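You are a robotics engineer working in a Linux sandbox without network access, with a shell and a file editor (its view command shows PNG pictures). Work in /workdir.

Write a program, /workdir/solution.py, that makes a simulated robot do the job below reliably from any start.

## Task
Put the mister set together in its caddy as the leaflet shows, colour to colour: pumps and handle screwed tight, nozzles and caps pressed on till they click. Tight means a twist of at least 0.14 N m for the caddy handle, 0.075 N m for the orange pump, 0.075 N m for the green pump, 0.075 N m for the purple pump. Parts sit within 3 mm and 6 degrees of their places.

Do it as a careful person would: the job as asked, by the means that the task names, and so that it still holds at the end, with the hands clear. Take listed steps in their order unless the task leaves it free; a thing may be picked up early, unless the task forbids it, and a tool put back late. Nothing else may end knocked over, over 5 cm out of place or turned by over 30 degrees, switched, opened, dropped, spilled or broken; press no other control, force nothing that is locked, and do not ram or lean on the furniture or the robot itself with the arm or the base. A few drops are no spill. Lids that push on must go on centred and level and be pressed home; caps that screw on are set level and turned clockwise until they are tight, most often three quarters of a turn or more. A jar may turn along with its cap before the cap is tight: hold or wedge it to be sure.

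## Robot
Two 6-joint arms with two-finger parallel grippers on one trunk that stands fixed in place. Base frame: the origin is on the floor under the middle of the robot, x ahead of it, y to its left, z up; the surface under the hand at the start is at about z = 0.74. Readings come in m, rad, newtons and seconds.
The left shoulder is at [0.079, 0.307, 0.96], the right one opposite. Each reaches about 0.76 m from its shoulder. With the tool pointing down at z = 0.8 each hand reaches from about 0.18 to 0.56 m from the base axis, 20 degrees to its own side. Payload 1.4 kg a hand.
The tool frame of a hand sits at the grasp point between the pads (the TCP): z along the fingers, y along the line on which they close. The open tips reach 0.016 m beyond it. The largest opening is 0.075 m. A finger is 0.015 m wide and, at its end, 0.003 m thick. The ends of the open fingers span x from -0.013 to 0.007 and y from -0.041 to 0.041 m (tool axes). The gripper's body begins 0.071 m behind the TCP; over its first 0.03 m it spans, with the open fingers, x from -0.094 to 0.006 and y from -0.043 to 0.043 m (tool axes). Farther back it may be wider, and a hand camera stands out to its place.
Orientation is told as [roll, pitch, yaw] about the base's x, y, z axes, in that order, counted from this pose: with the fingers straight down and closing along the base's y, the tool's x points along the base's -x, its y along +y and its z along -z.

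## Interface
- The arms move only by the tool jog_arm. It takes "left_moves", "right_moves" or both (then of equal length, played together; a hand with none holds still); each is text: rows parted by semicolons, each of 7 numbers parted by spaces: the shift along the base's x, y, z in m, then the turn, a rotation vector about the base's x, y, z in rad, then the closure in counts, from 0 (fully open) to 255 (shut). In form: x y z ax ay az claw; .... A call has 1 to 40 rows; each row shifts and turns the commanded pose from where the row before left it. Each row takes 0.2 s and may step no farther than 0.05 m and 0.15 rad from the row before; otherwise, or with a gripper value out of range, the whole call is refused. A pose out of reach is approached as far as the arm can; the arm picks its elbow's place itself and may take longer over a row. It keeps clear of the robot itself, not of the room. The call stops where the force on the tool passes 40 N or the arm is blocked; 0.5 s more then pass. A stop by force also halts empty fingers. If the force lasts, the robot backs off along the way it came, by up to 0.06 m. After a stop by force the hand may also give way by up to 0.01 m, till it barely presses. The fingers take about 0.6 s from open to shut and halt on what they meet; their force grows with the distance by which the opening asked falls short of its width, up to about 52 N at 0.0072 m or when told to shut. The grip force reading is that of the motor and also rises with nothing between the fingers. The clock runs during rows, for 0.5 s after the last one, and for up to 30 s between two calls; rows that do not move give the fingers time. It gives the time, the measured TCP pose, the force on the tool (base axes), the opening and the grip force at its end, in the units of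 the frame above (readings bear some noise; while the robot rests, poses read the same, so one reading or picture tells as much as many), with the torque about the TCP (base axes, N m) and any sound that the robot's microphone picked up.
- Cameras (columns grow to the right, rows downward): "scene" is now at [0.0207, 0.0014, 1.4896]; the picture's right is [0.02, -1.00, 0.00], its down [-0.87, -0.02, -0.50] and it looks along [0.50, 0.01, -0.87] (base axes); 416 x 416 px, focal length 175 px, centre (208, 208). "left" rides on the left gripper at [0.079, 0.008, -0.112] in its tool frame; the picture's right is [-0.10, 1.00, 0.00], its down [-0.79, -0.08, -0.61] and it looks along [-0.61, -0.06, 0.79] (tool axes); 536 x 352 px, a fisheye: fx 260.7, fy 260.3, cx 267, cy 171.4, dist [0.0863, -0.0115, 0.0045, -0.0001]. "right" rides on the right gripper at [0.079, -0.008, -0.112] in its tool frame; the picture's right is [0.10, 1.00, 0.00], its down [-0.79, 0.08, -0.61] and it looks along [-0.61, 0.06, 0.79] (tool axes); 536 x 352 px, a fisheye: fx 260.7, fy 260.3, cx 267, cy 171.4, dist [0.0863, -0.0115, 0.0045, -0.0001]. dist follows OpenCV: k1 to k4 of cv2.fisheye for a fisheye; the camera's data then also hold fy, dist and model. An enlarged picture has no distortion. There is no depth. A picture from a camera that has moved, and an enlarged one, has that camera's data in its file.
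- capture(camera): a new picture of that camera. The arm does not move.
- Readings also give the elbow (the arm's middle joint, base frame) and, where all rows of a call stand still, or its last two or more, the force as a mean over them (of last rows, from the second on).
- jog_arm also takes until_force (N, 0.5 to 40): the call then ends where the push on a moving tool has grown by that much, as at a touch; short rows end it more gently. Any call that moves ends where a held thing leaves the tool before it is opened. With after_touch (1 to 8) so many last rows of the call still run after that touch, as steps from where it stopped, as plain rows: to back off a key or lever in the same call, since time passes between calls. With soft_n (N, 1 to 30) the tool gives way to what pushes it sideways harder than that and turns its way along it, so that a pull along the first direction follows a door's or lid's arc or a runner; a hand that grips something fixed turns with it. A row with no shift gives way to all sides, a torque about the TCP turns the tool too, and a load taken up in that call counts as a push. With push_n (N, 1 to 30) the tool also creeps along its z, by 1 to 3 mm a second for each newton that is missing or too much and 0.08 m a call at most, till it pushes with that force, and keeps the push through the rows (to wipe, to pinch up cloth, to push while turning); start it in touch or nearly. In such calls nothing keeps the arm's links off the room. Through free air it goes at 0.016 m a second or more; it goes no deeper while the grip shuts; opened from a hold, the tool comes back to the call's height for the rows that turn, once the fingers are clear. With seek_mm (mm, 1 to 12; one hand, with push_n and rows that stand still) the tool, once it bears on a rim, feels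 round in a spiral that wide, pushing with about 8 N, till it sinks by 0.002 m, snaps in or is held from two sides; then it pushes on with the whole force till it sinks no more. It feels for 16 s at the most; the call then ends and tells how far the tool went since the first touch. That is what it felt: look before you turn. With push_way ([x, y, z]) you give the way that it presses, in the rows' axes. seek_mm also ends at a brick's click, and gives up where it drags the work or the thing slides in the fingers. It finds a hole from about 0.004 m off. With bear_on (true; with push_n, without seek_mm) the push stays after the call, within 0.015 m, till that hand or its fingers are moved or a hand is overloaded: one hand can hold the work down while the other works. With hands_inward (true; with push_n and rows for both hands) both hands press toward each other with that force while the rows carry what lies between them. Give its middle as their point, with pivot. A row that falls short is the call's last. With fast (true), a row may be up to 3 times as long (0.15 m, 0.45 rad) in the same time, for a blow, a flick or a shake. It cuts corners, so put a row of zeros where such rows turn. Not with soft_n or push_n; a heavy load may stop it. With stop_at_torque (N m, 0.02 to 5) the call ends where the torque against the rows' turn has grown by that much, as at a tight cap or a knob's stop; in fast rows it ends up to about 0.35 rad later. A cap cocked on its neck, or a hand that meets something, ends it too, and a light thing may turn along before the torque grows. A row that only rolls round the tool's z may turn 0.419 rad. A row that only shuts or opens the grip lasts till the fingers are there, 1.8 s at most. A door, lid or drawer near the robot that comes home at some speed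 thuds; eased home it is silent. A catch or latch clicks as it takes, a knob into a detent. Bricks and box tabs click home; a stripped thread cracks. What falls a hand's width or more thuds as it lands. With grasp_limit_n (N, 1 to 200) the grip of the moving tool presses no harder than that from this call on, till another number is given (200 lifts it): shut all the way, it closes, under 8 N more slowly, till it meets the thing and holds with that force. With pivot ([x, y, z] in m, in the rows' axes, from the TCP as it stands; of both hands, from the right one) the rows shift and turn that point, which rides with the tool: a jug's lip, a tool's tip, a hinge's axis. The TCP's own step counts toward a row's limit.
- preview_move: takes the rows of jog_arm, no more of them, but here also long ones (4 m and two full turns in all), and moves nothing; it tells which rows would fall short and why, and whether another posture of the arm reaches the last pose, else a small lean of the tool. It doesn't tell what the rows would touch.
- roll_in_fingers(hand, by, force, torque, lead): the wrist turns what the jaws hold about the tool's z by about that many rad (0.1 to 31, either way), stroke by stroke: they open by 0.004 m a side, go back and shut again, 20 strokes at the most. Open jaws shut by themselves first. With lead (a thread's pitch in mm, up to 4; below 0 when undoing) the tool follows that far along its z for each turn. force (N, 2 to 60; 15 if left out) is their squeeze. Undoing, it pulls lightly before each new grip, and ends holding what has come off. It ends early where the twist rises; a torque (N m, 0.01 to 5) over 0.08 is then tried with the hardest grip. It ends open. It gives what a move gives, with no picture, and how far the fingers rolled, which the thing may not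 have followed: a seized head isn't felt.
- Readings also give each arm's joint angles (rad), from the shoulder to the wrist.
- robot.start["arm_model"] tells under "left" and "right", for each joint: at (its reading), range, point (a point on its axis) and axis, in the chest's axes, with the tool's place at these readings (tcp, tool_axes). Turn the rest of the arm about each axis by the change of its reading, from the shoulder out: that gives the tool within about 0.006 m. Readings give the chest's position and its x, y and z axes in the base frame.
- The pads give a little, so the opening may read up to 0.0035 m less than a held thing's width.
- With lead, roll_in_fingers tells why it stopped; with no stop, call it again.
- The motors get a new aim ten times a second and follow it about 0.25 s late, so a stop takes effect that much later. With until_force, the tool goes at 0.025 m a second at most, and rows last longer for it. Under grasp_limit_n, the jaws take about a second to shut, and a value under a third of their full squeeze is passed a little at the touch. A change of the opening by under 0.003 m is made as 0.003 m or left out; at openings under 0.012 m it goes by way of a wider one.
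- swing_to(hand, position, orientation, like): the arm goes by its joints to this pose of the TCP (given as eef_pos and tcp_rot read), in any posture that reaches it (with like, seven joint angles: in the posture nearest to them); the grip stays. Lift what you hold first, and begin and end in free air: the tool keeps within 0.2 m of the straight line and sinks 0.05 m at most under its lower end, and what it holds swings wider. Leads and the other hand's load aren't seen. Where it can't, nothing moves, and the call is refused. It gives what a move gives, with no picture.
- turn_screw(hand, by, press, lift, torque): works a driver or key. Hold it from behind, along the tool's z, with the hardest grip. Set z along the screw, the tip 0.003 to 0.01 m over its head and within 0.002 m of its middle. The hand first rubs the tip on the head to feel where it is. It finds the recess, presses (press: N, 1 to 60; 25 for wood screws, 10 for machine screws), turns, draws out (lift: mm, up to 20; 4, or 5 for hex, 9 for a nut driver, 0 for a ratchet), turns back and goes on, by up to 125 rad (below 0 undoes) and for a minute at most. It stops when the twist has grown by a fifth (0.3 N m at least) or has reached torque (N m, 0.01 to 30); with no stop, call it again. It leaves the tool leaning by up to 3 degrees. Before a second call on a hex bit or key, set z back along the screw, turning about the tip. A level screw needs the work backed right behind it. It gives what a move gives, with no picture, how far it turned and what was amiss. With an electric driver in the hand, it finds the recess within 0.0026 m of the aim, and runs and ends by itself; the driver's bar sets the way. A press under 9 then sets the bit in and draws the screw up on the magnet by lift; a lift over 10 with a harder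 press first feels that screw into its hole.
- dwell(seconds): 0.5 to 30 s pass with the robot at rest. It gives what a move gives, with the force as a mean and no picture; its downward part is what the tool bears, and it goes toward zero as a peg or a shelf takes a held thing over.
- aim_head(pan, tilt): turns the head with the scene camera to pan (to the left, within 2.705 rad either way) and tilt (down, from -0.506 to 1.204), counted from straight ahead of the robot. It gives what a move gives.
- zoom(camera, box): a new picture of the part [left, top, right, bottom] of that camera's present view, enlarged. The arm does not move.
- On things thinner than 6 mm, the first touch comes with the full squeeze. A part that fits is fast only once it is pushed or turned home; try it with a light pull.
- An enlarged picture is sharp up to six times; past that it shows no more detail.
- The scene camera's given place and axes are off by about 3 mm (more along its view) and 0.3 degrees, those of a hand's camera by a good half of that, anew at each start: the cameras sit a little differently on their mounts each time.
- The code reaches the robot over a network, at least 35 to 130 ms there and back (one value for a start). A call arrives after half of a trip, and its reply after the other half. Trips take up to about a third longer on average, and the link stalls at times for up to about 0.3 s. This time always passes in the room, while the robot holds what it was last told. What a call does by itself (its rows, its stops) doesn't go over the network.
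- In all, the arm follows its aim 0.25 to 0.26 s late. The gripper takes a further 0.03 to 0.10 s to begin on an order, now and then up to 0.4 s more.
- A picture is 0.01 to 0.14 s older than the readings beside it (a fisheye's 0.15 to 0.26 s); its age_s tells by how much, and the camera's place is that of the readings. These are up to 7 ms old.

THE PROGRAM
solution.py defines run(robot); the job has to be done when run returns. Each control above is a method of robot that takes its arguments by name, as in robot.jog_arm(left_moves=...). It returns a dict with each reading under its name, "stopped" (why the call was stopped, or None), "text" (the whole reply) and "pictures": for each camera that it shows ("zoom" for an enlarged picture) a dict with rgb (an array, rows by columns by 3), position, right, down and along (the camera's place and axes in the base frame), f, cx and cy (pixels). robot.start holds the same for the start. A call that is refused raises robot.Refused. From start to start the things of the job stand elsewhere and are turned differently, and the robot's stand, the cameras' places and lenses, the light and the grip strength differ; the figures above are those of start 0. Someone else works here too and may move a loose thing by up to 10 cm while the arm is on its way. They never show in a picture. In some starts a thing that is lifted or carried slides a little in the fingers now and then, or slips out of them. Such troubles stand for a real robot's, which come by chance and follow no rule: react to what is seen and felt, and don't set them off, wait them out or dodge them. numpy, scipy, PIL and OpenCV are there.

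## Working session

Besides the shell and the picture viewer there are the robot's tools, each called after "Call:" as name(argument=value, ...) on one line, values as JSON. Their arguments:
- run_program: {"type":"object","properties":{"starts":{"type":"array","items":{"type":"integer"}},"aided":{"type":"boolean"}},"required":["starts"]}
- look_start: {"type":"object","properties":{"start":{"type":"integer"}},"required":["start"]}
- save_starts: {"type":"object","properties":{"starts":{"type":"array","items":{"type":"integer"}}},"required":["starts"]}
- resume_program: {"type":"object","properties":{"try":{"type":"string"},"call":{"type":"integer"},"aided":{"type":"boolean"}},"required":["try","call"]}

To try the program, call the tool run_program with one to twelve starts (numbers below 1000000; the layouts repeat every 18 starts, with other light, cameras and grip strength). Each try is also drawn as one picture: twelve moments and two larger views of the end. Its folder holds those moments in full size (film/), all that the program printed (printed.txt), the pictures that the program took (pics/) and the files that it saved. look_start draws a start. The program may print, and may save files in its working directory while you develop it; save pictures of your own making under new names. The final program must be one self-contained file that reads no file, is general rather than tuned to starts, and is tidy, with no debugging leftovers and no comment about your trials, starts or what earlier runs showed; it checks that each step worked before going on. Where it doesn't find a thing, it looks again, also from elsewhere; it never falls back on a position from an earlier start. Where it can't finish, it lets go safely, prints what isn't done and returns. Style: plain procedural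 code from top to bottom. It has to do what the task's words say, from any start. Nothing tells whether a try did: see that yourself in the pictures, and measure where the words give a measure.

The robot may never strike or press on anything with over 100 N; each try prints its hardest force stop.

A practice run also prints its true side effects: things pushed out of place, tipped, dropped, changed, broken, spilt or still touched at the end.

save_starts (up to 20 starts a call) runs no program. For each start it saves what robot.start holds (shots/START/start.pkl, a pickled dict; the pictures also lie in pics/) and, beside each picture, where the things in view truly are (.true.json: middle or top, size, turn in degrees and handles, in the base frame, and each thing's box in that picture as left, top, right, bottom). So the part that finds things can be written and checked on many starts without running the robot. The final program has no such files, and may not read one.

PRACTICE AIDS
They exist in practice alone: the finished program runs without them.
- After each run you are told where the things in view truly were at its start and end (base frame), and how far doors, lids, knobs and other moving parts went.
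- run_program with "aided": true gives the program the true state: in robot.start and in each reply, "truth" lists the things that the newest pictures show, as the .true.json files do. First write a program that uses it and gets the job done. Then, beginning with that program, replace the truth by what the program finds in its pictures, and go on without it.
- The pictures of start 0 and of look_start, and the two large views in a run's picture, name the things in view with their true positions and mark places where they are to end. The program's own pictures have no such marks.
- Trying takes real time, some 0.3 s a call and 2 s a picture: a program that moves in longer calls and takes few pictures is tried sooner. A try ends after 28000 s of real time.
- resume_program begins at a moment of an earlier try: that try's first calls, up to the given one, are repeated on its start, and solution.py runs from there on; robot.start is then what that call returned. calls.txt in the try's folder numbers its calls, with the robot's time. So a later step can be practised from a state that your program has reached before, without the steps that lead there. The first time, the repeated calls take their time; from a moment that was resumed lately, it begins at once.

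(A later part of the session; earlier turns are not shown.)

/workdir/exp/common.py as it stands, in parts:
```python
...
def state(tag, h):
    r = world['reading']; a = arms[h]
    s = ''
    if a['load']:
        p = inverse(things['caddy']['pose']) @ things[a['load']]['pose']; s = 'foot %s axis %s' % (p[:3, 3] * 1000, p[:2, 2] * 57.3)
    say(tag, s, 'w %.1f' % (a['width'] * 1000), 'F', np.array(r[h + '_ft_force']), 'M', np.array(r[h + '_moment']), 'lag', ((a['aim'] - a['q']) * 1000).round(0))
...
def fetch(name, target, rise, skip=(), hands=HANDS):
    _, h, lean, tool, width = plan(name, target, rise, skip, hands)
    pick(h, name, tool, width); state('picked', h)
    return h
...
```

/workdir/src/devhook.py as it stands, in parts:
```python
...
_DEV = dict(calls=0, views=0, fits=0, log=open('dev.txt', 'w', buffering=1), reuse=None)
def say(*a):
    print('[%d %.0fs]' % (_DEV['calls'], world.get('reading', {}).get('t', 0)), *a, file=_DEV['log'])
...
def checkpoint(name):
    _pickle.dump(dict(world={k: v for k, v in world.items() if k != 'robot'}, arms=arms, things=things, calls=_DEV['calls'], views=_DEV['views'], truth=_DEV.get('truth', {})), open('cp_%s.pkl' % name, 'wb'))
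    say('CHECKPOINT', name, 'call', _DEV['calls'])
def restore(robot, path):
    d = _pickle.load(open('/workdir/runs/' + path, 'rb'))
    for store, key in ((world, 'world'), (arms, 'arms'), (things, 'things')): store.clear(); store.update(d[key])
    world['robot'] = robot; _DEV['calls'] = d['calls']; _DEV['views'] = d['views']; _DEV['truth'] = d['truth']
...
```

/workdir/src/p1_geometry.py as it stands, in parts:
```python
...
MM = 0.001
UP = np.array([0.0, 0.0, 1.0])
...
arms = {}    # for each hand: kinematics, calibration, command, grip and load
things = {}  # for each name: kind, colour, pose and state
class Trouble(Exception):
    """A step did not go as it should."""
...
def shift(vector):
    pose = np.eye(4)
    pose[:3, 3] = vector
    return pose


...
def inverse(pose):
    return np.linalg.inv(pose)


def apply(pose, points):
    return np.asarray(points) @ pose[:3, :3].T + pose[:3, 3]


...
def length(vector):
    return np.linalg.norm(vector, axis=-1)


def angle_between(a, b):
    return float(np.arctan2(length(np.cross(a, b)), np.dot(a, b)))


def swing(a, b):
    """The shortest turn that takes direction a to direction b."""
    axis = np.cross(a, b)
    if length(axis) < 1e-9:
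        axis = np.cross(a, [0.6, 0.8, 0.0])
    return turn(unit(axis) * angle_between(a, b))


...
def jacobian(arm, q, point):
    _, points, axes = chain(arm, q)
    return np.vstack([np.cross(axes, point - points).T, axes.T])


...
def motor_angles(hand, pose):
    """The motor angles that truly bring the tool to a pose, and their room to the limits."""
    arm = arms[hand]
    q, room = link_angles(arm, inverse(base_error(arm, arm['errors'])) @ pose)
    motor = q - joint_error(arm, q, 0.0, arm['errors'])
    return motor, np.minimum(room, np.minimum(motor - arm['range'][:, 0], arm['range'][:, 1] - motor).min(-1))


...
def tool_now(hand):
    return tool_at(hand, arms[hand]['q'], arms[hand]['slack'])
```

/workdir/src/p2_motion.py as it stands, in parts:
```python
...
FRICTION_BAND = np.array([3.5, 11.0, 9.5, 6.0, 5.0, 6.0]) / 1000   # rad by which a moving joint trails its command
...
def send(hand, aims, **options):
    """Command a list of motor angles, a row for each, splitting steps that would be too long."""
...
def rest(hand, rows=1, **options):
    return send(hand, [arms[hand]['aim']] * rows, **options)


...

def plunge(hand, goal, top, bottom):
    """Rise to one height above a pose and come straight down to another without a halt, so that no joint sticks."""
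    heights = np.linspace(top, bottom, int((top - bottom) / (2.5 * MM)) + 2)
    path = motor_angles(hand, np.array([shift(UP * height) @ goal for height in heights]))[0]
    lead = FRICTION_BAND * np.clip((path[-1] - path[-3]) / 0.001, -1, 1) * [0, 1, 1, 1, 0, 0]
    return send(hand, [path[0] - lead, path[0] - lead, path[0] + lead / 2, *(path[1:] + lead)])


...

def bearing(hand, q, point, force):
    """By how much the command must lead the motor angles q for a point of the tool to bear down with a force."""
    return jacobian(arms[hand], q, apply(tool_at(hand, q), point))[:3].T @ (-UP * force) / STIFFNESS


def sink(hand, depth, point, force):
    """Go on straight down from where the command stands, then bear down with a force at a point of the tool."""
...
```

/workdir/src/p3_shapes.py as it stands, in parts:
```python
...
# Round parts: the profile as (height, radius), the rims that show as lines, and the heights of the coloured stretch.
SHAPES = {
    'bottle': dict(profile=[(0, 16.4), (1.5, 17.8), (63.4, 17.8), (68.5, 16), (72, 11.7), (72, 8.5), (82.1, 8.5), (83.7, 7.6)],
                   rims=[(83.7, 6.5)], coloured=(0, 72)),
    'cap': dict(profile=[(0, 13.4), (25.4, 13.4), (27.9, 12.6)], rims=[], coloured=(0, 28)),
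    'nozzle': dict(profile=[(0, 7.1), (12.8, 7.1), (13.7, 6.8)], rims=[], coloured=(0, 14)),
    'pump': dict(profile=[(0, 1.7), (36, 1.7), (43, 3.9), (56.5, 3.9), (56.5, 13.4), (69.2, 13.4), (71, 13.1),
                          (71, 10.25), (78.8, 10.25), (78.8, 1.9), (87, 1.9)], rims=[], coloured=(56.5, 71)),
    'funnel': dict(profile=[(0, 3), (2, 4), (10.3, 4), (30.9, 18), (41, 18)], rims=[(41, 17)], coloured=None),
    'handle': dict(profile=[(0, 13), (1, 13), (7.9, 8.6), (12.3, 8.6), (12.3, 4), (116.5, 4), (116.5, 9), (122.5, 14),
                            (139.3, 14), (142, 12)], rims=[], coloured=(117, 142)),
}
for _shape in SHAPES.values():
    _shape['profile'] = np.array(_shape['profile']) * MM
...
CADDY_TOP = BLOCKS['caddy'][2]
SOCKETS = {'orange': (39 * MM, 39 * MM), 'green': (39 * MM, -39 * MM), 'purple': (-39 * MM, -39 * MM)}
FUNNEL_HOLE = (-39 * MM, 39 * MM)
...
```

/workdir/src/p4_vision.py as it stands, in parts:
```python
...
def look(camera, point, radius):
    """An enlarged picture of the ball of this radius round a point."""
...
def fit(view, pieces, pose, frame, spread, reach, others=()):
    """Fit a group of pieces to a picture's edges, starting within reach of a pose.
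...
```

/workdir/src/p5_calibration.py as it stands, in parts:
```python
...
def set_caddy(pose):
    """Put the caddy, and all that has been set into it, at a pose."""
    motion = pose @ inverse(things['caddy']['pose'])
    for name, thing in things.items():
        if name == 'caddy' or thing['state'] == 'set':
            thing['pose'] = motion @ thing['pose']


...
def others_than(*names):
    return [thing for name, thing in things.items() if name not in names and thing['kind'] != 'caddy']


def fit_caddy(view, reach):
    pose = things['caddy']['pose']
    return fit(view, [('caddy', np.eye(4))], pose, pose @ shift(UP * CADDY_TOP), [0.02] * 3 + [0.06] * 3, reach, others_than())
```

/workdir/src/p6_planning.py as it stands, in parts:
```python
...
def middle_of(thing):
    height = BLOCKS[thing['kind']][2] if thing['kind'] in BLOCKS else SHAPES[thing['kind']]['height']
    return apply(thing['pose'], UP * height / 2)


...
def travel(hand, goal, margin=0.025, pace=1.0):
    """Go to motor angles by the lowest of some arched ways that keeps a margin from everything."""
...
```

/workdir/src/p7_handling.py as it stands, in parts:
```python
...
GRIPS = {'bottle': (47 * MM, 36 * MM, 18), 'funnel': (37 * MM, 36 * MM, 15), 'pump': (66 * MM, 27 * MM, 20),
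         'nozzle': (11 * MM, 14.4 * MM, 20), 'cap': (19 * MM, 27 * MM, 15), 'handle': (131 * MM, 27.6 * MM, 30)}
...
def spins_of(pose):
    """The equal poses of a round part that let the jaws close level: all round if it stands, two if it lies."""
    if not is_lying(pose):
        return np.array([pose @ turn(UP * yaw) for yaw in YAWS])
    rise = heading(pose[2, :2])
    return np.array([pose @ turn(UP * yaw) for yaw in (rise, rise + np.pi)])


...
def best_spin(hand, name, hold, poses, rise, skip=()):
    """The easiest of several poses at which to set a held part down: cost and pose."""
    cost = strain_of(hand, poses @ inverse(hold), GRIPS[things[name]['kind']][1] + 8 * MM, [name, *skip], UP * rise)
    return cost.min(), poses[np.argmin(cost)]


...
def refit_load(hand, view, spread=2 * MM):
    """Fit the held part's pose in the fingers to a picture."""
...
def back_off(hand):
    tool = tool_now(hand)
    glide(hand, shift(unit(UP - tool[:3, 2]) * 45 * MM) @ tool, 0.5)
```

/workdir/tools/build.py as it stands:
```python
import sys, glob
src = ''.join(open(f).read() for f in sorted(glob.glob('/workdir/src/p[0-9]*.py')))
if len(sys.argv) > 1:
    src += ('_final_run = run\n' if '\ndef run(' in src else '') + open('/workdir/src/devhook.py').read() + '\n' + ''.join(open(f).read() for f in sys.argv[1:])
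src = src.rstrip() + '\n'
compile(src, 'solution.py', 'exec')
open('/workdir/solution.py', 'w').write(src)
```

```bash
cd /workdir && cat exp/e13.py; echo ------; cat exp/e10.py; echo -----; cat exp/e12.py; echo ----; grep -v "fit v\|miss" runs/023_start0/dev.txt | cut -c1-190 | head -50
```

```text
def press(h, point, forces):
    a = arms[h]; base = a['aim'].copy(); q = a['q'].copy()
    for f in forces:
        r = send(h, np.linspace(a['aim'], base + bearing(h, q, point, f), 3)[1:]); state(' press %d' % f, h)
        if 'click' in r['text']: return True
def experiment(robot):
    restore(robot, '020_start0/cp_screwed.pkl')
    back_off('right')
    things['green pump']['pose'] = things['green bottle']['pose'] @ shift(UP * .0175)
    for name, z, mouth, grip in (('green nozzle', .080, .0055, 30), ('green cap', .0695, .0078, 30)):
        kind = things[name]['kind']; GRIPS[kind] = (*GRIPS[kind][:2], grip)
        seat = 'green pump'; target = things[seat]['pose'] @ shift(UP * z); rise = .012 if kind == 'nozzle' else .03
        skip = [seat, 'green nozzle']
        h = fetch(name, target, rise, skip)
        state0 = things['green nozzle']
        _, pose = best_spin(h, name, arms[h]['hold'], spins_of(target), rise, skip)
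        goal = pose @ inverse(arms[h]['hold'])
        travel(h, motor_angles(h, shift(UP * (rise + .015)) @ goal)[0], pace=.7); rest(h)
        v = look(h, apply(target, UP * .01), .04); refit_load(h, v)
        before = things[seat]['pose']; refit(v, seat, .003)
        pose = shift((things[seat]['pose'] - before)[:3, 3] * [1, 1, 0]) @ pose
        goal = pose @ inverse(arms[h]['hold']); foot = arms[h]['hold'][:3, 3]
        checkpoint(kind + '_hover')
        trim = rehearse(h, goal, foot, mouth + .006, np.zeros(3), (0, .8, .5))
        plunge(h, shift(trim) @ goal, mouth + .018, -.003); state('plunged', h)
        say('target', apply(inverse(things['caddy']['pose']), pose[:3, 3]) * 1000)
        look_at(h, name, .015); robot.capture(camera=h); tr(name); tr(seat)
        press(h, foot, (4, 8, 12, 16, 20, 24))
        fit(look_at(h, name, .015), [(kind, np.eye(4))], things[name]['pose'], things[name]['pose'], [.001] * 6, .002); robot.capture(camera=h); tr(name); tr(seat)
        glide(h, goal, .3); let_go(h, 'set'); things[name]['pose'] = pose
        back_off(h); rest(h); refit(look_at(h, name, .015), name, .003); robot.capture(camera=h); tr(name); tr(seat)
        checkpoint(kind)
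    name = 'handle'; target = things['caddy']['pose'] @ shift(UP * DISC_TOP)
    h = fetch(name, target, .02)
    goal = hover(h, name, target, .02, 'caddy'); foot = arms[h]['hold'][:3, 3]
    checkpoint('handle_hover')
    trim = rehearse(h, goal, foot, .018, np.zeros(3), (0, .8, .5))
    plunge(h, shift(trim) @ goal, .03, 0); state('plunged', h)
    refit_load(h, look_at(h, name, .005)); robot.capture(camera=h); tr('caddy handle')
    checkpoint('handle_on')
    robot.aim_head(pan=2.6, tilt=-.4)
------
def experiment(robot):
    restore(robot, '019_start0/cp_pump_in.pkl')
    h, name, seat = 'right', 'green pump', 'green bottle'; a = arms[h]
    things[seat]['pose'] = things['caddy']['pose'] @ shift([*SOCKETS['green'], .009])
    glide(h, tool_now(h), .2); let_go(h, 'set')
    things[name]['pose'] = things[seat]['pose'] @ shift(UP * .0235)
    back_off(h); rest(h); refit(look_at(h, name, .01), name, .003); tr(name); tr(seat)
    things[name]['pose'] = things[seat]['pose'] @ shift(UP * .0235)
    screw_plan('left', name, things[name]['pose'], [seat])
    _, lean, y0, y1, tools = screw_plan(h, name, things[name]['pose'], [seat])
    axis = apply(things[name]['pose'], UP * .066); point = apply(inverse(tools[0]), axis)
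    travel(h, motor_angles(h, shift(UP * .04) @ tools[0])[0]); glide(h, tools[0], .3)
    checkpoint('ready')
    path = motor_angles(h, tools)[0]
    for k in range(7):
        say('grip', (apply(tool_now(h), point) - axis) * 1000, squeeze(h, 20) * 1000)
        pressed = np.array([q + bearing(h, q, point, 5) for q in path])
        send(h, [pressed[0]])
        half = len(path) // 2
        for part in (pressed[:half + 1], pressed[half:]):
            way = np.clip(np.gradient(part, axis=0) / .003, -1, 1)
            send(h, part + way * FRICTION_BAND)
            say(' twist', np.array(twist_now(h, axis)) * [1000, 1000, 1], 'at', (apply(tool_now(h), point) - axis) * 1000, 'w', a['width'] * 1000)
        robot.capture(camera=h); tr(name); tr(seat)
        follow(h, [path[-1]], .3, learn=False)
        open_to(h, .039)
        follow(h, path[::-1], .8, learn=False)
    look_at(h, name, .01)
    checkpoint('screwed')
    robot.aim_head(pan=2.6, tilt=-.4)
-----
def experiment(robot):
    restore(robot, '020_start0/cp_screwed.pkl')
    h, name, seat = 'right', 'green pump', 'green bottle'; a = arms[h]
    things[name]['pose'] = things[seat]['pose'] @ shift(UP * .0175)
    _, lean, y0, y1, tools = screw_plan(h, name, things[name]['pose'], [seat])
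    tools = tools[5:14]
    axis = apply(things[name]['pose'], UP * .066); point = apply(inverse(tools[0]), axis)
    path = motor_angles(h, tools)[0]
    follow(h, [path[0]], .5)
    inward = unit((things['caddy']['pose'][:3, 3] - axis) * [1, 1, 0])
    for push, side, moment, stop in ((12, 0, 0, None), (12, 2, .2, .1), (12, 2, .2, None), (12, 2, .5, .15), (12, 2, .5, None), (15, 4, .5, None), (15, 4, .9, None), (20, 6, 1.2, None)):
        squeeze(h, 45)
        lean = about(apply(things[seat]['pose'], UP * .008), turn(np.cross(UP, inward) * (.05 if side else 0)))
        leaned = motor_angles(h, lean @ tools)[0]
        wrench = np.r_[side * inward - UP * push, np.cross(UP, inward) * moment]
        pressed = np.array([q + jacobian(a, q, axis).T @ wrench / STIFFNESS for q in leaned])
        send(h, np.linspace(a['aim'], pressed[0], 4)[1:])
        way = np.clip(np.gradient(pressed, axis=0) / .003, -1, 1)
        try:
            for part in ((slice(0, 9),) if stop else (slice(0, 4), slice(4, 7), slice(7, 9))):
                send(h, (pressed + way * FRICTION_BAND)[part], **({'stop_at_torque': stop} if stop else {}))
                say(push, side, moment, stop, ' twist %.0f' % (twist_now(h, axis)[0] * 1000), world['reading'][h + '_ft_force'], world['reading'][h + '_moment'], 'at', (apply(tool_now(h), point) - axis) * 1000)
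        except Stopped as e:
            say(push, side, moment, stop, e, np.degrees(rotation_vector(tool_now(h) @ inverse(tools[0]))))
        robot.capture(camera=h); t = _DEV['truth']; say('   rel', (t[name]['yaw'] - t[seat]['yaw']) % 360, t[seat]['yaw'], t[name]['tilt'], t[name]['foot_top_z'], t['bamboo caddy']['yaw'], t['bamboo caddy']['centre'])
        k = int(np.argmin(length(path - a['q'])))
        follow(h, [path[k]], .3, learn=False)
        open_to(h, .039)
        follow(h, path[:k + 1][::-1], .8, learn=False)
    robot.aim_head(pan=2.6, tilt=-.4)
----
[266 518s] plan green nozzle (np.float64(3.288458925779822), 'right', np.float64(0.3490658503988659))
[276 531s] picked foot [-133.26   64.86   37.91] axis [-0.88 -0.49] w 13.0 F [ 0.   0.4 -1.4] M [0.04 0.   0.  ] lag [ -1. -16. -13.  12.  -1.  -3.]
[279 535s] CHECKPOINT nozzle_hover call 279
[283 547s] plunged foot [ 41.14 -37.47 112.04] axis [-0.65 -0.33] w 13.0 F [4.  1.5 3.8] M [-0.01  0.   -0.04] lag [ -3.   1.  16. -10.  -2.  -8.]
[283 547s] target [ 38.27 -39.49 106.5 ]
[285 547s]    truth green nozzle {'centre': [0.529, -0.042, 0.86], 'yaw': 13.0, 'tilt': 4, 'foot_top_z': [0.853, 0.868]}
[285 547s]    truth green pump {'centre': [0.529, -0.043, 0.81], 'yaw': -147.0, 'tilt': 2, 'foot_top_z': [0.767, 0.854]}
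[286 549s]  press 4 foot [ 39.42 -38.32 110.39] axis [-0.49 -0.26] w 13.0 F [3.1 2.  8. ] M [-0.02  0.01  0.02] lag [-3. 35. 10. 16. -4. -7.]
[287 550s]  press 8 foot [ 38.23 -38.54 108.26] axis [-0.26 -0.24] w 13.0 F [-3.7 -2.8  7.1] M [ 0.11 -0.09 -0.02] lag [-3. 61. 15. 36. -3. -6.]
[288 550s]  press 12 foot [ 37.54 -38.51 107.74] axis [-0.04 -0.37] w 13.0 F [ 0.9  1.1 10.4] M [ 0.01 -0.07 -0.02] lag [-2. 87. 29. 50. -1. -6.]
[289 552s]  press 16 foot [ 37.15 -38.59 105.71] axis [ 0.22 -0.27] w 13.0 F [-4.2 -2.5 14.8] M [ 0.07 -0.18  0.01] lag [ -3. 107.  48.  63.  -2.  -5.]
[290 552s]  press 20 foot [ 36.8  -38.85 104.17] axis [ 0.48 -0.21] w 13.0 F [-3.4 -1.2 17.9] M [ 0.12 -0.2   0.  ] lag [ -2. 127.  68.  74.  -3.  -4.]
[291 552s]   ROBOT jog_arm ['heard: snap']
[291 554s]  press 24 foot [ 34.55 -39.97  98.16] axis [1.26 0.08] w 13.0 F [-1.  -0.5 21.4] M [ 0.07 -0.19 -0.01] lag [ -1. 144.  78.  88.  -3.  -2.]
[293 554s]    truth green nozzle {'centre': [0.527, -0.043, 0.852], 'yaw': 13.0, 'tilt': 1, 'foot_top_z': [0.845, 0.86]}
[293 554s]    truth green pump {'centre': [0.527, -0.043, 0.81], 'yaw': -147.0, 'tilt': 0, 'foot_top_z': [0.766, 0.853]}
[299 558s]    truth green nozzle {'centre': [0.528, -0.043, 0.853], 'yaw': 14.0, 'tilt': 1, 'foot_top_z': [0.845, 0.86]}
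[299 558s]    truth green pump {'centre': [0.528, -0.043, 0.81], 'yaw': -147.0, 'tilt': 0, 'foot_top_z': [0.767, 0.854]}
[299 558s] CHECKPOINT nozzle call 299
[299 558s] plan green cap (np.float64(2.0541538242985795), 'right', np.float64(0.3490658503988659))
[309 572s] picked foot [-115.06  209.48   41.43] axis [-0.64 -0.49] w 26.0 F [-1.6 -1.8  0.7] M [ 0.01 -0.05 -0.03] lag [ -1.  17. -11.  12.  -2.  -3.]
[312 577s] CHECKPOINT cap_hover call 312
[316 589s] plunged foot [ 41.23 -36.7  105.44] axis [-0.95 -0.36] w 26.0 F [6.8 3.1 2.8] M [-0.01  0.02  0.  ] lag [-2. -0. 18. -5. -1. -1.]
[316 589s] target [ 36.88 -38.87  98.11]
[318 589s]    truth green cap {'centre': [0.53, -0.042, 0.86], 'yaw': 179.0, 'tilt': 0, 'foot_top_z': [0.846, 0.875]}
[318 589s]    truth green pump {'centre': [0.531, -0.042, 0.811], 'yaw': -147.0, 'tilt': 3, 'foot_top_z': [0.767, 0.855]}
[319 590s]  press 4 foot [ 41.28 -36.48 104.19] axis [-1.04 -0.5 ] w 26.0 F [1.1 0.4 6.4] M [-0.01 -0.1   0.06] lag [-0. 30. 20. 21. -1. -1.]
[320 590s]   ROBOT jog_arm ['heard: snap']
[320 591s]  press 8 foot [ 37.85 -38.41  96.02] axis [-0.15 -0.03] w 26.0 F [-2.9 -1.1  4.7] M [ 0.09 -0.1   0.02] lag [ 1. 50. 14. 44. -4.  1.]
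[321 592s]  press 12 foot [ 37.45 -38.5   95.25] axis [-0.04 -0.01] w 26.0 F [-3.6 -1.9  9.8] M [ 0.1  -0.21  0.  ] lag [ 1. 75. 28. 59. -6.  1.]
[322 594s]  press 16 foot [ 37.23 -38.58  94.65] axis [-0.04 -0.  ] w 26.0 F [ 2.3  1.8 15. ] M [ 0.05 -0.16  0.  ] lag [  0. 103.  37.  77.  -8.   1.]
[323 594s]  press 20 foot [ 36.13 -38.9   93.57] axis [0.05 0.03] w 26.0 F [ 1.2  0.3 19.3] M [ 0.07 -0.17  0.01] lag [ -2. 134.  40.  98. -10.   2.]
[324 596s]  press 24 foot [ 35.05 -39.17  92.43] axis [0.63 0.17] w 26.0 F [-1.2 -1.4 20. ] M [ 0.1  -0.3  -0.02] lag [  1. 148.  72.  95. -10.   3.]
[326 596s]    truth green cap {'centre': [0.528, -0.043, 0.852], 'yaw': 179.0, 'tilt': 1, 'foot_top_z': [0.837, 0.867]}
[326 596s]    truth green pump {'centre': [0.527, -0.043, 0.81], 'yaw': -147.0, 'tilt': 1, 'foot_top_z': [0.766, 0.853]}
[332 601s]    truth green cap {'centre': [0.527, -0.044, 0.852], 'yaw': 179.0, 'tilt': 0, 'foot_top_z': [0.838, 0.867]}
[332 601s]    truth green pump {'centre': [0.527, -0.044, 0.81], 'yaw': -147.0, 'tilt': 0, 'foot_top_z': [0.767, 0.854]}
[332 601s] CHECKPOINT cap call 332
[332 601s] plan handle (np.float64(1.5089274044539227), 'left', np.float64(0.3490658503988659))
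[343 621s] picked foot [-150.67  273.85   38.75] axis [0.72 0.34] w 26.7 F [ 0.3 -0.3 -2. ] M [ 0.01 -0.01  0.01] lag [  2. -14. -10.  -0.   2.   0.]
[347 628s] CHECKPOINT handle_hover call 347
[351 641s] plunged foot [-0.88  0.85 40.9 ] axis [ 0.16 -0.16] w 26.7 F [ 2.  -2.8  4. ] M [ 0.05  0.14 -0.02] lag [ -2.   3.   9. -23.  -1.  -3.]
[353 641s]    truth caddy handle {'centre': [0.483, -0.007, 0.853], 'yaw': 165.0, 'tilt': 0, 'foot_top_z': [0.781, 0.925]}
[353 641s] CHECKPOINT handle_on call 353
[354 641s] END cpu 3
[354 641s] CHECKPOINT end call 354
```

```bash
cd /workdir && cat exp/e14.py; echo; cat exp/e9.py; cut -c1-200 runs/026_start0/dev.txt | head -50; cat tools/lay.py
```

```text
def peek(robot, h):
    robot.capture(camera=h); t = _DEV['truth']
    say('      ', *[(n[-4:], t[n]['centre'], t[n]['tilt'], t[n]['yaw']) for n in ('bamboo caddy', 'caddy handle')])
def experiment(robot):
    restore(robot, '020_start0/cp_screwed.pkl')
    back_off('right')
    name = 'handle'; target = things['caddy']['pose'] @ shift(UP * DISC_TOP)
    h = fetch(name, target, .02); a = arms[h]
    goal = hover(h, name, target, .02, 'caddy'); foot = a['hold'][:3, 3]
    say(a['q'])
    trim = rehearse(h, goal, foot, .020, np.zeros(3), (0, .8, .5, .4))
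    for off in ((0, 0), (1, 0), (0, 1), (-1, 0), (0, -1), (1, 1), (-1, -1), (1, -1), (-1, 1)):
        plunge(h, shift(trim + np.r_[off, 0] * MM) @ goal, .034, .006); state('plunged %s' % (off,), h); peek(robot, h)
        if foot_z(h) < 37.5: break
    sink(h, 0, foot, 4); state('   sunk', h); peek(robot, h)
    checkpoint('handle_on')
    axis = apply(things[name]['pose'], UP * .131); point = apply(inverse(tool_now(h)), axis)
    glide(h, tool_now(h), .2); let_go(h, 'set'); peek(robot, h)
    things[name]['pose'] = shift(UP * (foot_z0 := things[name]['pose'][2, 3] - target[2, 3])) @ target
    back_off(h); rest(h); peek(robot, h)
    _, lean, y0, y1, tools = screw_plan(h, name, things[name]['pose'], [])
    axis = apply(things[name]['pose'], UP * .131); point = apply(inverse(tools[0]), axis)
    travel(h, motor_angles(h, shift(UP * .04) @ tools[0])[0]); glide(h, tools[0], .3)
    for k in range(16):
        path = motor_angles(h, tools)[0]
        squeeze(h, 40)
        pressed = np.array([q + bearing(h, q, point, 8) for q in path])
        send(h, np.linspace(a['aim'], pressed[0], 3)[1:])
        try:
            send(h, pressed + np.clip(np.gradient(pressed, axis=0) / .003, -1, 1) * FRICTION_BAND, stop_at_torque=.15)
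        except Stopped as e:
            say(e); peek(robot, h); checkpoint('tight'); break
        drop = (apply(tool_now(h), point) - axis)
        say(' twist %.0f' % (twist_now(h, axis)[0] * 1000), 'at', drop * 1000); peek(robot, h)
        tools = shift(UP * drop[2] * .5) @ tools; axis = axis + UP * drop[2] * .5
        follow(h, [path[-1]], .3, learn=False)
        open_to(h, .040)
        follow(h, motor_angles(h, tools)[0][::-1], .8, learn=False)
    robot.aim_head(pan=2.6, tilt=-.4)

def experiment(robot):
    restore(robot, '014_start0/cp_funnel.pkl'); resync()
    GRIPS['bottle'] = (.047, .036, 30)
    C = things['caddy']['pose']
    for c, off in zip(COLOURS, ([.0016, 0, 0], [0, .0016, 0], [0, 0, 0])):
        name, target, rise = c + ' bottle', C @ shift([*SOCKETS[c], 9 * MM]), 21 * MM
        h = fetch(name, target, rise)
        goal = hover(h, name, target, rise + .01, 'caddy')
        foot = arms[h]['hold'][:3, 3]
        left = enter(h, goal, foot, .0176, .008, np.array(off))
        sink(h, left, foot, 3); state('sunk', h)
        glide(h, tool_now(h), .2); state('eased', h)
        let_go(h, 'set'); back_off(h); rest(h)
        things[name]['pose'] = target
        refit(look_at(h, name, .01), name, .004)
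        checkpoint(name.replace(' ', '_'))
    for c in ('green', 'orange', 'purple'):
        scan_pump('right', c + ' pump')
    checkpoint('scanned')
    name, seat = 'green pump', 'green bottle'
    target = things[seat]['pose'] @ shift(UP * .02)
    h = fetch(name, target, .068, [seat])
    goal = hover(h, name, target, .068, seat)
    checkpoint('hover')
    foot = arms[h]['hold'][:3, 3]; collar = apply(arms[h]['hold'], UP * .055)
    enter(h, goal, foot, .064, .03)
    trim = rehearse(h, goal, collar, .016, np.zeros(3), (1, .5))
    plunge(h, shift(trim) @ goal, .03, -.004); state('plunged', h)
    sink(h, 0, collar, 4); state('sunk', h)
    refit_load(h, look_at(h, name, .005)); state('refit', h)
    checkpoint('pump_in')
    robot.aim_head(pan=2.6, tilt=-.4)
[266 518s] plan handle (np.float64(1.5762084777803644), 'left', np.float64(0.5235987755982988))
[271 530s]   fit v42 left ['handle'] share 0.95 n 151 d [ 2.24  0.54 -0.18] [-0.09  0.03  0.  ] sd [0.38 0.11 0.37]
[277 538s]   fit v43 left ['handle'] share 0.97 n 143 d [-0.84 -0.07 -0.02] [-0.41  0.27  0.24] sd [0.41 0.11 0.53]
[277 538s] picked foot [-150.37  273.76   38.79] axis [ 0.68 -0.47] w 26.7 F [ 0.1  0.1 -2.8] M [-0.02 -0.02  0.01] lag [  4. -11. -11.  -2.   5.   3.]
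[281 545s]   fit v44 left ['handle'] share 0.99 n 103 d [ 0.27  0.09 -0.28] [ 0.02 -0.17 -0.01] sd [0.53 0.15 0.69]
[281 545s]   fit v44 left ['caddy'] share 1.00 n 96 d [0.35 0.35 0.54] [-0.02 -0.02  0.01] sd [0.17 0.16 0.34]
[281 545s] [0.65 0.69 1.14 0.81 1.64 0.05]
[282 548s]    miss [-2.93  1.14 -0.39] trim [0. 0. 0.]
[283 551s]    miss [-2.64  1.56  0.04] trim [0. 0. 0.]
[284 554s]    miss [-1.38  0.57 -1.47] trim [ 2.12 -1.25 -0.03]
[285 556s]    miss [-0.41 -0.05 -0.03] trim [ 2.8  -1.53  0.7 ]
[286 560s] plunged (0, 0) foot [ 4.75 -3.63 40.78] axis [-0.35  0.24] w 26.7 F [1.5 0.2 4.6] M [0.09 0.16 0.  ] lag [ -1.  12.  25. -16.  -3.  -1.]
[287 560s]        ('addy', [0.485, -0.008, 0.76], 0, -175.0) ('ndle', [0.486, -0.009, 0.853], 3, 177.0)
[288 564s] plunged (1, 0) foot [ 6.88 -5.2  40.91] axis [-0.62  0.43] w 26.7 F [ 2.1 -1.2  4.6] M [0.08 0.1  0.01] lag [-2. 13. 22. -8. -4. -3.]
[289 564s]        ('addy', [0.485, -0.008, 0.76], 0, -175.0) ('ndle', [0.485, -0.009, 0.854], 6, 177.0)
[290 568s] plunged (0, 1) foot [-1.52  1.54 30.55] axis [ 0.68 -0.55] w 26.7 F [ 1.  -0.2  0.6] M [ 0.04  0.02 -0.01] lag [ -2.   6.   3. -10.  -1.  -3.]
[291 568s]        ('addy', [0.485, -0.008, 0.76], 0, -175.0) ('ndle', [0.477, -0.004, 0.843], 7, 177.0)
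[292 569s]    sunk foot [-2.59  2.36 28.84] axis [ 0.9  -0.73] w 26.7 F [ 0.4 -0.1  4.7] M [0.06 0.02 0.03] lag [-2. 28. 19. 16. -4. -2.]
[293 569s]        ('addy', [0.485, -0.008, 0.76], 0, -175.0) ('ndle', [0.477, -0.003, 0.842], 8, 177.0)
[293 569s] CHECKPOINT handle_on call 293
[296 571s]        ('addy', [0.485, -0.008, 0.76], 0, -175.0) ('ndle', [0.481, -0.004, 0.842], 11, 180.0)
[299 574s]        ('addy', [0.486, -0.008, 0.76], 0, -175.0) ('ndle', [0.539, -0.025, 0.774], 95, -129.0)
[299 574s] screw plan left 6.739923927671626 [ 40.    11.99 -84.01]
[304 586s]  twist 106 at [-18.17  17.65 -41.56]
[305 586s]        ('addy', [0.486, -0.008, 0.76], 0, -175.0) ('ndle', [0.539, -0.025, 0.774], 95, -129.0)
[311 601s]  twist 106 at [-19.32  18.59 -40.99]
[312 601s]        ('addy', [0.486, -0.008, 0.76], 0, -175.0) ('ndle', [0.539, -0.025, 0.774], 95, -129.0)
[318 616s]  twist 73 at [-21.57  19.   -39.87]
[319 616s]        ('addy', [0.486, -0.008, 0.76], 0, -175.0) ('ndle', [0.539, -0.025, 0.774], 95, -129.0)
[325 633s]  twist 111 at [-22.05  19.36 -39.98]
[326 633s]        ('addy', [0.486, -0.008, 0.76], 0, -175.0) ('ndle', [0.539, -0.025, 0.774], 95, -129.0)
[332 650s]  twist 88 at [-19.73  16.84 -35.61]
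[333 650s]        ('addy', [0.486, -0.007, 0.76], 0, -176.0) ('ndle', [0.539, -0.024, 0.774], 95, -130.0)
[339 665s]  twist 73 at [-18.07   7.67 -24.98]
[340 665s]        ('addy', [0.486, -0.007, 0.76], 0, -176.0) ('ndle', [0.557, 0.001, 0.773], 107, -98.0)
[346 680s]  twist 55 at [-15.68   0.92 -13.06]
[347 680s]        ('addy', [0.486, -0.007, 0.76], 0, -176.0) ('ndle', [0.536, 0.001, 0.774], 95, -122.0)
[353 696s]  twist 63 at [-7.91 -1.17 -7.12]
[354 696s]        ('addy', [0.495, -0.012, 0.76], 0, -172.0) ('ndle', [0.543, 0.0, 0.774], 95, -119.0)
[360 711s]  twist 35 at [-6.58 -6.36 -3.36]
[361 711s]        ('addy', [0.505, -0.012, 0.76], 0, -171.0) ('ndle', [0.552, 0.001, 0.774], 95, -118.0)
[367 727s]  twist 108 at [-6.83 -7.16 -1.96]
[368 727s]        ('addy', [0.506, -0.012, 0.76], 0, -171.0) ('ndle', [0.554, 0.0, 0.774], 95, -118.0)
[374 742s]  twist 114 at [-6.45 -8.14 -0.87]
[375 742s]        ('addy', [0.506, -0.012, 0.76], 0, -171.0) ('ndle', [0.554, 0.001, 0.774], 95, -117.0)
[381 758s]  twist 120 at [-6.23 -8.85 -0.27]
[382 758s]        ('addy', [0.509, -0.011, 0.76], 0, -170.0) ('ndle', [0.556, 0.001, 0.774], 95, -117.0)
[388 773s]  twist 32 at [-5.98 -8.86 -0.51]
[389 773s]        ('addy', [0.51, -0.011, 0.76], 0, -170.0) ('ndle', [0.558, 0.001, 0.774], 95, -117.0)
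[395 789s]  twist 110 at [ -7.39 -10.31  -0.34]
import json, glob, pickle, numpy as np
def truth(s):
    d={}
    for f in glob.glob(f'/workdir/shots/{s}/pics/*.true.json'):
        for t in json.load(open(f))['things']:
            d[t['name']]=t
    return d
if __name__=='__main__':
    allt=[truth(s) for s in range(18)]
    for n in ['pump holder','pink mailer right inner wall']:
        print([ (s,d[n]) for s,d in enumerate(allt) if n in d][:2])
    for n in ['purple bottle', 'purple cap', 'purple nozzle', 'purple pump', 'refill funnel']:
        print(n)
        print('   ', ' | '.join('%d:%.0f,%.0f,%.0f y%.0f t%d'%(s,*(np.array(d[n]['centre'])*1000),d[n]['yaw'],d[n]['tilt']) if ('pump' in n or 'caddy' in n or 'funnel' in n) else '%.0f,%.0f%s'%(*(np.array(d[n]['centre'][:2])*1000), '' if d[n]['tilt']==0 else ' t%d'%d[n]['tilt']) for s,d in enumerate(allt) if n in d))
```

```bash
cd /workdir && python3 - <<'EOF'
import re
def sub(path, a, b, count=1):
    s=open(path).read(); assert a in s, (path,a); open(path,'w').write(s.replace(a,b,count))
p='src/p3_shapes.py'
s=open(p).read()
i=s.index("SHAPES = {"); j=s.index("for _shape in")
s=s[:i]+'''SHAPES = {
    'bottle': dict(profile=[(0, 16.3), (1.7, 17.8), (63.5, 17.8), (68.4, 16.2), (72, 12), (72, 8.6), (81, 8.6), (83.7, 7.6)],
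                   rims=[(83.7, 6.5)], coloured=(0, 72)),
    'cap': dict(profile=[(0, 13.45), (25.35, 13.45), (27.85, 12.55)], rims=[], coloured=(0, 28)),
    'nozzle': dict(profile=[(0, 7.07), (13.1, 7.07), (13.7, 6.9)], rims=[], coloured=(0, 14)),
    'pump': dict(profile=[(1, 1.5), (35.6, 1.5), (42.8, 3.9), (56, 3.9), (56, 13.45), (69.4, 13.45), (71, 13),
                          (71, 10.2), (78.4, 10.2), (78.4, 1.75), (86.9, 1.75)], rims=[], coloured=(56, 71)),
    'funnel': dict(profile=[(0, 3), (2, 4), (10.3, 4), (30.9, 18), (41, 18)], rims=[(41, 17)], coloured=None),
    'handle': dict(profile=[(0, 13), (1, 13), (7.9, 8.55), (13, 8.55), (13, 3.95), (116.9, 3.95), (116.9, 8.6), (122.5, 14),
                            (139.3, 14), (141.5, 12.8)], rims=[], coloured=(117, 142)),
}
'''+s[j:]
open(p,'w').write(s)
sub('src/p5_calibration.py',"if name not in names and thing['kind'] != 'caddy']","if name not in names]")
sub('src/p5_calibration.py',"reach, others_than())","reach, others_than('caddy'))")
s=open('src/p2_motion.py').read()
i=s.index("def plunge("); j=s.index("def bearing(")
s=s[:i]+'''def plunge(hand, goal, drop):
    """Rise above a pose and come straight down to it without a halt, so that no joint sticks."""
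    heights = np.linspace(drop, 0, int(drop / (2.5 * MM)) + 2)
    path = motor_angles(hand, np.array([shift(UP * height) @ goal for height in heights]))[0]
    lead = FRICTION_BAND * np.clip((path[-1] - path[-3]) / 0.001, -1, 1) * [0, 1, 1, 1, 0, 0]
    return send(hand, [path[0] - lead, path[0] - lead, path[0] + lead / 2, *(path[1:] + lead)])


def shoulder_way(hand, point):
    """The way that a point of the tool goes, for each metre of height, and the angle for it, if the shoulder alone moves."""
    way = jacobian(arms[hand], arms[hand]['q'], apply(tool_now(hand), point))[:3, 1]
    return way / way[2], 1 / way[2]


def dip(hand, point, depth):
    """Lower a point of the tool by the shoulder alone. The other joints stick, so its way is known exactly."""
    aim = arms[hand]['aim'] - np.eye(6)[1] * depth * shoulder_way(hand, point)[1]
    return send(hand, [aim, aim])


'''+s[j:]
open('src/p2_motion.py','w').write(s)
EOF
cat > src/p8_assembly.py <<'EOF'
# ---------------------------------------------------------------- setting a part on its seat

# For each kind: the height of its place over its seat's foot, and how far above that place it passes over
# everything, meets the seat's mouth, and comes to rest by itself.
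FITS = {kind: dict(zip(('place', 'clear', 'mouth', 'rest'), np.array(heights) * MM)) for kind, heights in {
    'funnel': (9, 17, 16, 0), 'bottle': (9, 17.6, 17, 0), 'pump': (17.5, 65.2, 10.2, 6),
    'nozzle': (79.2, 7.7, 7.5, 7.5), 'cap': (71, 22, 8, 8), 'handle': (28.4, 12.6, 12.3, 4)}.items()}


def seat_of(name):
    kind, colour = things[name]['kind'], things[name]['colour']
    return {'pump': '%s bottle' % colour, 'nozzle': '%s pump' % colour, 'cap': '%s pump' % colour}.get(kind, 'caddy')


def place_of(name):
    kind, colour = things[name]['kind'], things[name]['colour']
    across = {'bottle': SOCKETS.get(colour), 'funnel': FUNNEL_HOLE}.get(kind, (0, 0))
    return things[seat_of(name)]['pose'] @ shift([*across, FITS[kind]['place']])


def stack_under(name):
    """The parts that are set in the socket where this one belongs, from the bottle up."""
    colour = things[name]['colour']
    return [other for other in ('%s %s' % (colour, kind) for kind in ('bottle', 'pump', 'nozzle'))
            if other != name and other in things and things[other]['state'] == 'set']


def moved_to(pose, place):
    """A round part's pose, brought to a place with as little turning as it needs."""
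    pose = swing(pose[:3, 2], place[:3, 2]) @ pose
    return shift(place[:3, 3] - pose[:3, 3]) @ pose


def refit_seat(view, name, reach):
    """Fit what a part goes on to a picture: the caddy, or the stack in its socket."""
    if seat_of(name) == 'caddy':
        before = things['caddy']['pose']
        pose, share, _ = fit(view, [('caddy', np.eye(4))], before, before @ shift(UP * CADDY_TOP),
                             [reach, reach, 0.7 * MM, 0.002, 0.002, 5 * reach], reach, others_than('caddy'))
        if share > 0.6:
            set_caddy(pose)
        return share
    stack = stack_under(name)
    before = things[stack[0]]['pose']
    pieces = [(things[part]['kind'], inverse(before) @ things[part]['pose']) for part in stack]
    upright = moved_to(before, shift(before[:3, 3]))
    pose, share, _ = fit(view, pieces, upright, upright, [reach, reach, 0.6 * MM, 0.008, 0.008, 0], reach, others_than(*stack))
    if share > 0.5:
        for part, (_, inner) in zip(stack, pieces):
            things[part]['pose'] = pose @ inner
    return share


def check_both(hand, name, reach):
    """Measure the held part and its seat in one picture."""
    thing = things[name]
    ends = np.array([middle_of(thing), place_of(name)[:3, 3] - UP * 15 * MM])
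    view = look(hand, ends.mean(0), length(ends[1] - ends[0]) / 2 + (70 if seat_of(name) == 'caddy' else 30) * MM)
    if refit_load(hand, view) < 0.5:
        raise Trouble('the %s is no longer in the hand' % name)
    if refit_seat(view, name, reach) < 0.5:
        raise Trouble('the seat of the %s is not where it was' % name)


def line_up(hand, name, spin, trim, offset, heights):
    """Plunge toward the seat's mouth, trimming the aim, until the shoulder alone would bring the part to it.

    The first plunges end at the given heights over the mouth, and a picture follows them. Gives the trim, the
    point of the tool that meets the mouth and its height over the mouth.
    """
    arm, kind = arms[hand], things[name]['kind']
    lip = UP * (56 * MM if kind == 'pump' else 0)
    last = heights[0]
    for count, height in enumerate(heights + [3.5 * MM] * 14):
        mouth = shift(offset) @ moved_to(spin, place_of(name)) @ shift(UP * FITS[kind]['mouth'])
        point = apply(arm['hold'], lip)
        way = shoulder_way(hand, point)[0]
        hover = shift(way * 3.5 * MM + UP * (height - 3.5 * MM)) @ mouth
        plunge(hand, shift(trim) @ hover @ inverse(arm['hold']), 18 * MM + max(last - height, 0))
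        last, miss = height, apply(things[name]['pose'], lip) - apply(hover, lip)
        trim = trim - miss * (0.8 if count < len(heights) else 0.5)
        if count == len(heights) - 1:
            check_both(hand, name, 3 * MM)
        gap = apply(things[name]['pose'], lip) - offset - apply(place_of(name), lip + UP * FITS[kind]['mouth'])
        say('   plunge', count, 'miss', miss * 1000, 'arc', (gap - way * gap[2])[:2] * 1000, 'gap %.1f' % (gap[2] * 1000), 'trim', trim * 1000)
        if count >= len(heights) - 1 and 0.5 * MM < gap[2] < 7 * MM and length(gap - way * gap[2]) < (0.3 + 0.03 * count) * MM:
            break
    return trim, apply(arm['hold'], lip), gap[2]


def height_over_place(name):
    return apply(inverse(place_of(name)), things[name]['pose'][:3, 3])[2]


def inspect(hand, name, guesses):
    """Look at a part that has been left on its seat, and give its height over its place."""
    thing = things[name]
    thing['pose'] = place_of(name) @ shift(UP * guesses[0])
    ends = np.array([middle_of(thing), place_of(name)[:3, 3] - UP * 15 * MM])
    view = look(hand, ends.mean(0), length(ends[1] - ends[0]) / 2 + (70 if seat_of(name) == 'caddy' else 30) * MM)
    refit_seat(view, name, 4 * MM)
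    starts = [place_of(name) @ shift(UP * guess) for guess in guesses]
    pose, share, _ = max((fit(view, [(thing['kind'], np.eye(4))], start, start, [0.5 * MM, 0.5 * MM, 2 * MM, 0.015, 0.015, 0],
                              3 * MM, others_than(name)) for start in starts), key=lambda result: result[1])
    off = apply(inverse(place_of(name)), pose[:3, 3])
    say('  inspect', name, 'off', off * 1000, 'tilt %.1f' % np.degrees(angle_between(pose[:3, 2], UP)), 'share %.2f' % share)
    if share < 0.5:
        raise Trouble('the %s is not on its seat' % name)
    thing['pose'] = pose
    return off[2]


EOF
cat > exp/e16.py <<'EOF'
def peek(robot, h):
    robot.capture(camera=h); t = _DEV['truth']
    say('      ', *[(n[-4:], t[n]['centre'], t[n]['tilt'], t[n]['yaw']) for n in ('bamboo caddy', 'caddy handle')])
def experiment(robot):
    restore(robot, '020_start0/cp_screwed.pkl')
    back_off('right')
    things['green pump']['pose'] = things['green bottle']['pose'] @ shift(UP * .0175)
    name = 'handle'; GRIPS[name] = (.131, .0276, 50)
    h = fetch(name, place_of(name), .02); a = arms[h]
    _, spin = best_spin(h, name, a['hold'], spins_of(place_of(name)), .02, ['caddy'])
    travel(h, motor_angles(h, shift(UP * .04) @ spin @ inverse(a['hold']))[0], pace=.7); rest(h)
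    check_both(h, name, .006)
    trim = np.zeros(3)
    for k in range(4):   # free air trials, 15 mm up
        trim, point, gap = line_up(h, name, spin, trim, UP * .015, [.009, .009, .005] if k == 0 else [.0035])
        q0 = a['q'].copy(); p0 = apply(tool_now(h), point); way = shoulder_way(h, point)[0]
        dip(h, point, gap + .005); d = apply(tool_now(h), point) - p0
        say('dip', (gap + .005) * 1000, 'dq', (a['q'] - q0) * 1000, 'moved', d * 1000, 'off arc', (d - way * d[2]) * 1000)
    checkpoint('handle_hover')
    for k in range(4):
        trim, point, gap = line_up(h, name, spin, trim, np.zeros(3), [.007, .0035] if k == 0 else [.0035])
        q0 = a['q'].copy(); dip(h, point, gap + .005); state('dipped', h); say('dq', (a['q'] - q0) * 1000); peek(robot, h)
        if height_over_place(name) < FITS[name]['mouth'] - .0025: break
    sink(h, .003, point, 2); state('sunk', h); peek(robot, h)
    check_both(h, name, .003); state('seen', h)
    checkpoint('handle_on')
    robot.aim_head(pan=2.6, tilt=-.4)
EOF
python3 tools/build.py exp/common.py exp/e16.py
```

```text
(no output)
```

Call:
resume_program(try="020_start0", call=265, aided=true)

```text
start 0: the program ran to its end; ended at 612 s after 53 calls; force stops 0; side effects: caddy handle is still touched; picture: runs/028_start0/film.png
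truly, at the start (base frame, m): bamboo caddy middle [0.485, -0.008, 0.76], turned -175.0 degrees; orange bottle middle [0.542, 0.135, 0.782], turned 167.0 degrees; green bottle middle [0.446, 0.251, 0.782], turned 158.0 degrees; purple bottle middle [0.431, 0.403, 0.782], turned -9.0 degrees; refill funnel middle [0.461, -0.332, 0.813], turned -158.0 degrees; caddy handle middle [0.313, 0.251, 0.812], turned -164.0 degrees; orange pump middle [0.52, -0.453, 0.753], turned -14.0 degrees; orange nozzle middle [0.391, -0.151, 0.747], turned -151.0 degrees; orange cap middle [0.365, 0.131, 0.754], turned -11.0 degrees; green pump middle [0.373, -0.296, 0.752], turned -130.0 degrees; green nozzle middle [0.346, 0.044, 0.747], turned 33.0 degrees; green cap middle [0.353, 0.189, 0.754], turned -174.0 degrees; purple pump middle [0.563, -0.38, 0.753], turned -179.0 degrees; purple nozzle middle [0.534, -0.159, 0.747], turned 21.0 degrees; purple cap middle [0.288, 0.333, 0.754], turned 92.0 degrees; soap box middle [0.415, 0.485, 0.748], turned -84.0 degrees
truly, at the end (base frame, m): bamboo caddy middle [0.485, -0.008, 0.76], turned -175.0 degrees; orange bottle middle [0.52, 0.034, 0.791], turned 144.0 degrees; green bottle middle [0.528, -0.044, 0.791], turned -28.0 degrees; purple bottle middle [0.45, -0.051, 0.791], turned -64.0 degrees; refill funnel middle [0.443, 0.027, 0.77], turned -72.0 degrees; caddy handle middle [0.486, -0.009, 0.848], turned 177.0 degrees; orange pump middle [0.52, -0.453, 0.753], turned -14.0 degrees; orange nozzle middle [0.391, -0.151, 0.747], turned -151.0 degrees; green pump middle [0.528, -0.044, 0.81], turned -147.0 degrees; purple pump middle [0.563, -0.38, 0.753], turned -179.0 degrees; purple nozzle middle [0.534, -0.159, 0.747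], turned 21.0 degrees; mister leaflet middle [0.778, -0.145, 0.873], turned -92.0 degrees; pump holder middle [0.451, -0.307, 0.775], turned -68.0 degrees
truly, parts that move: pink mailer right front ear turns from 90 (shut) to 0 (open) degrees: -0 at the start, -0 to -0 on the way, -0 at the end; pink mailer right inner wall turns from 90 (shut) to 0 (open) degrees: 0 at the start, 0 to 0 on the way, 0 at the end
```

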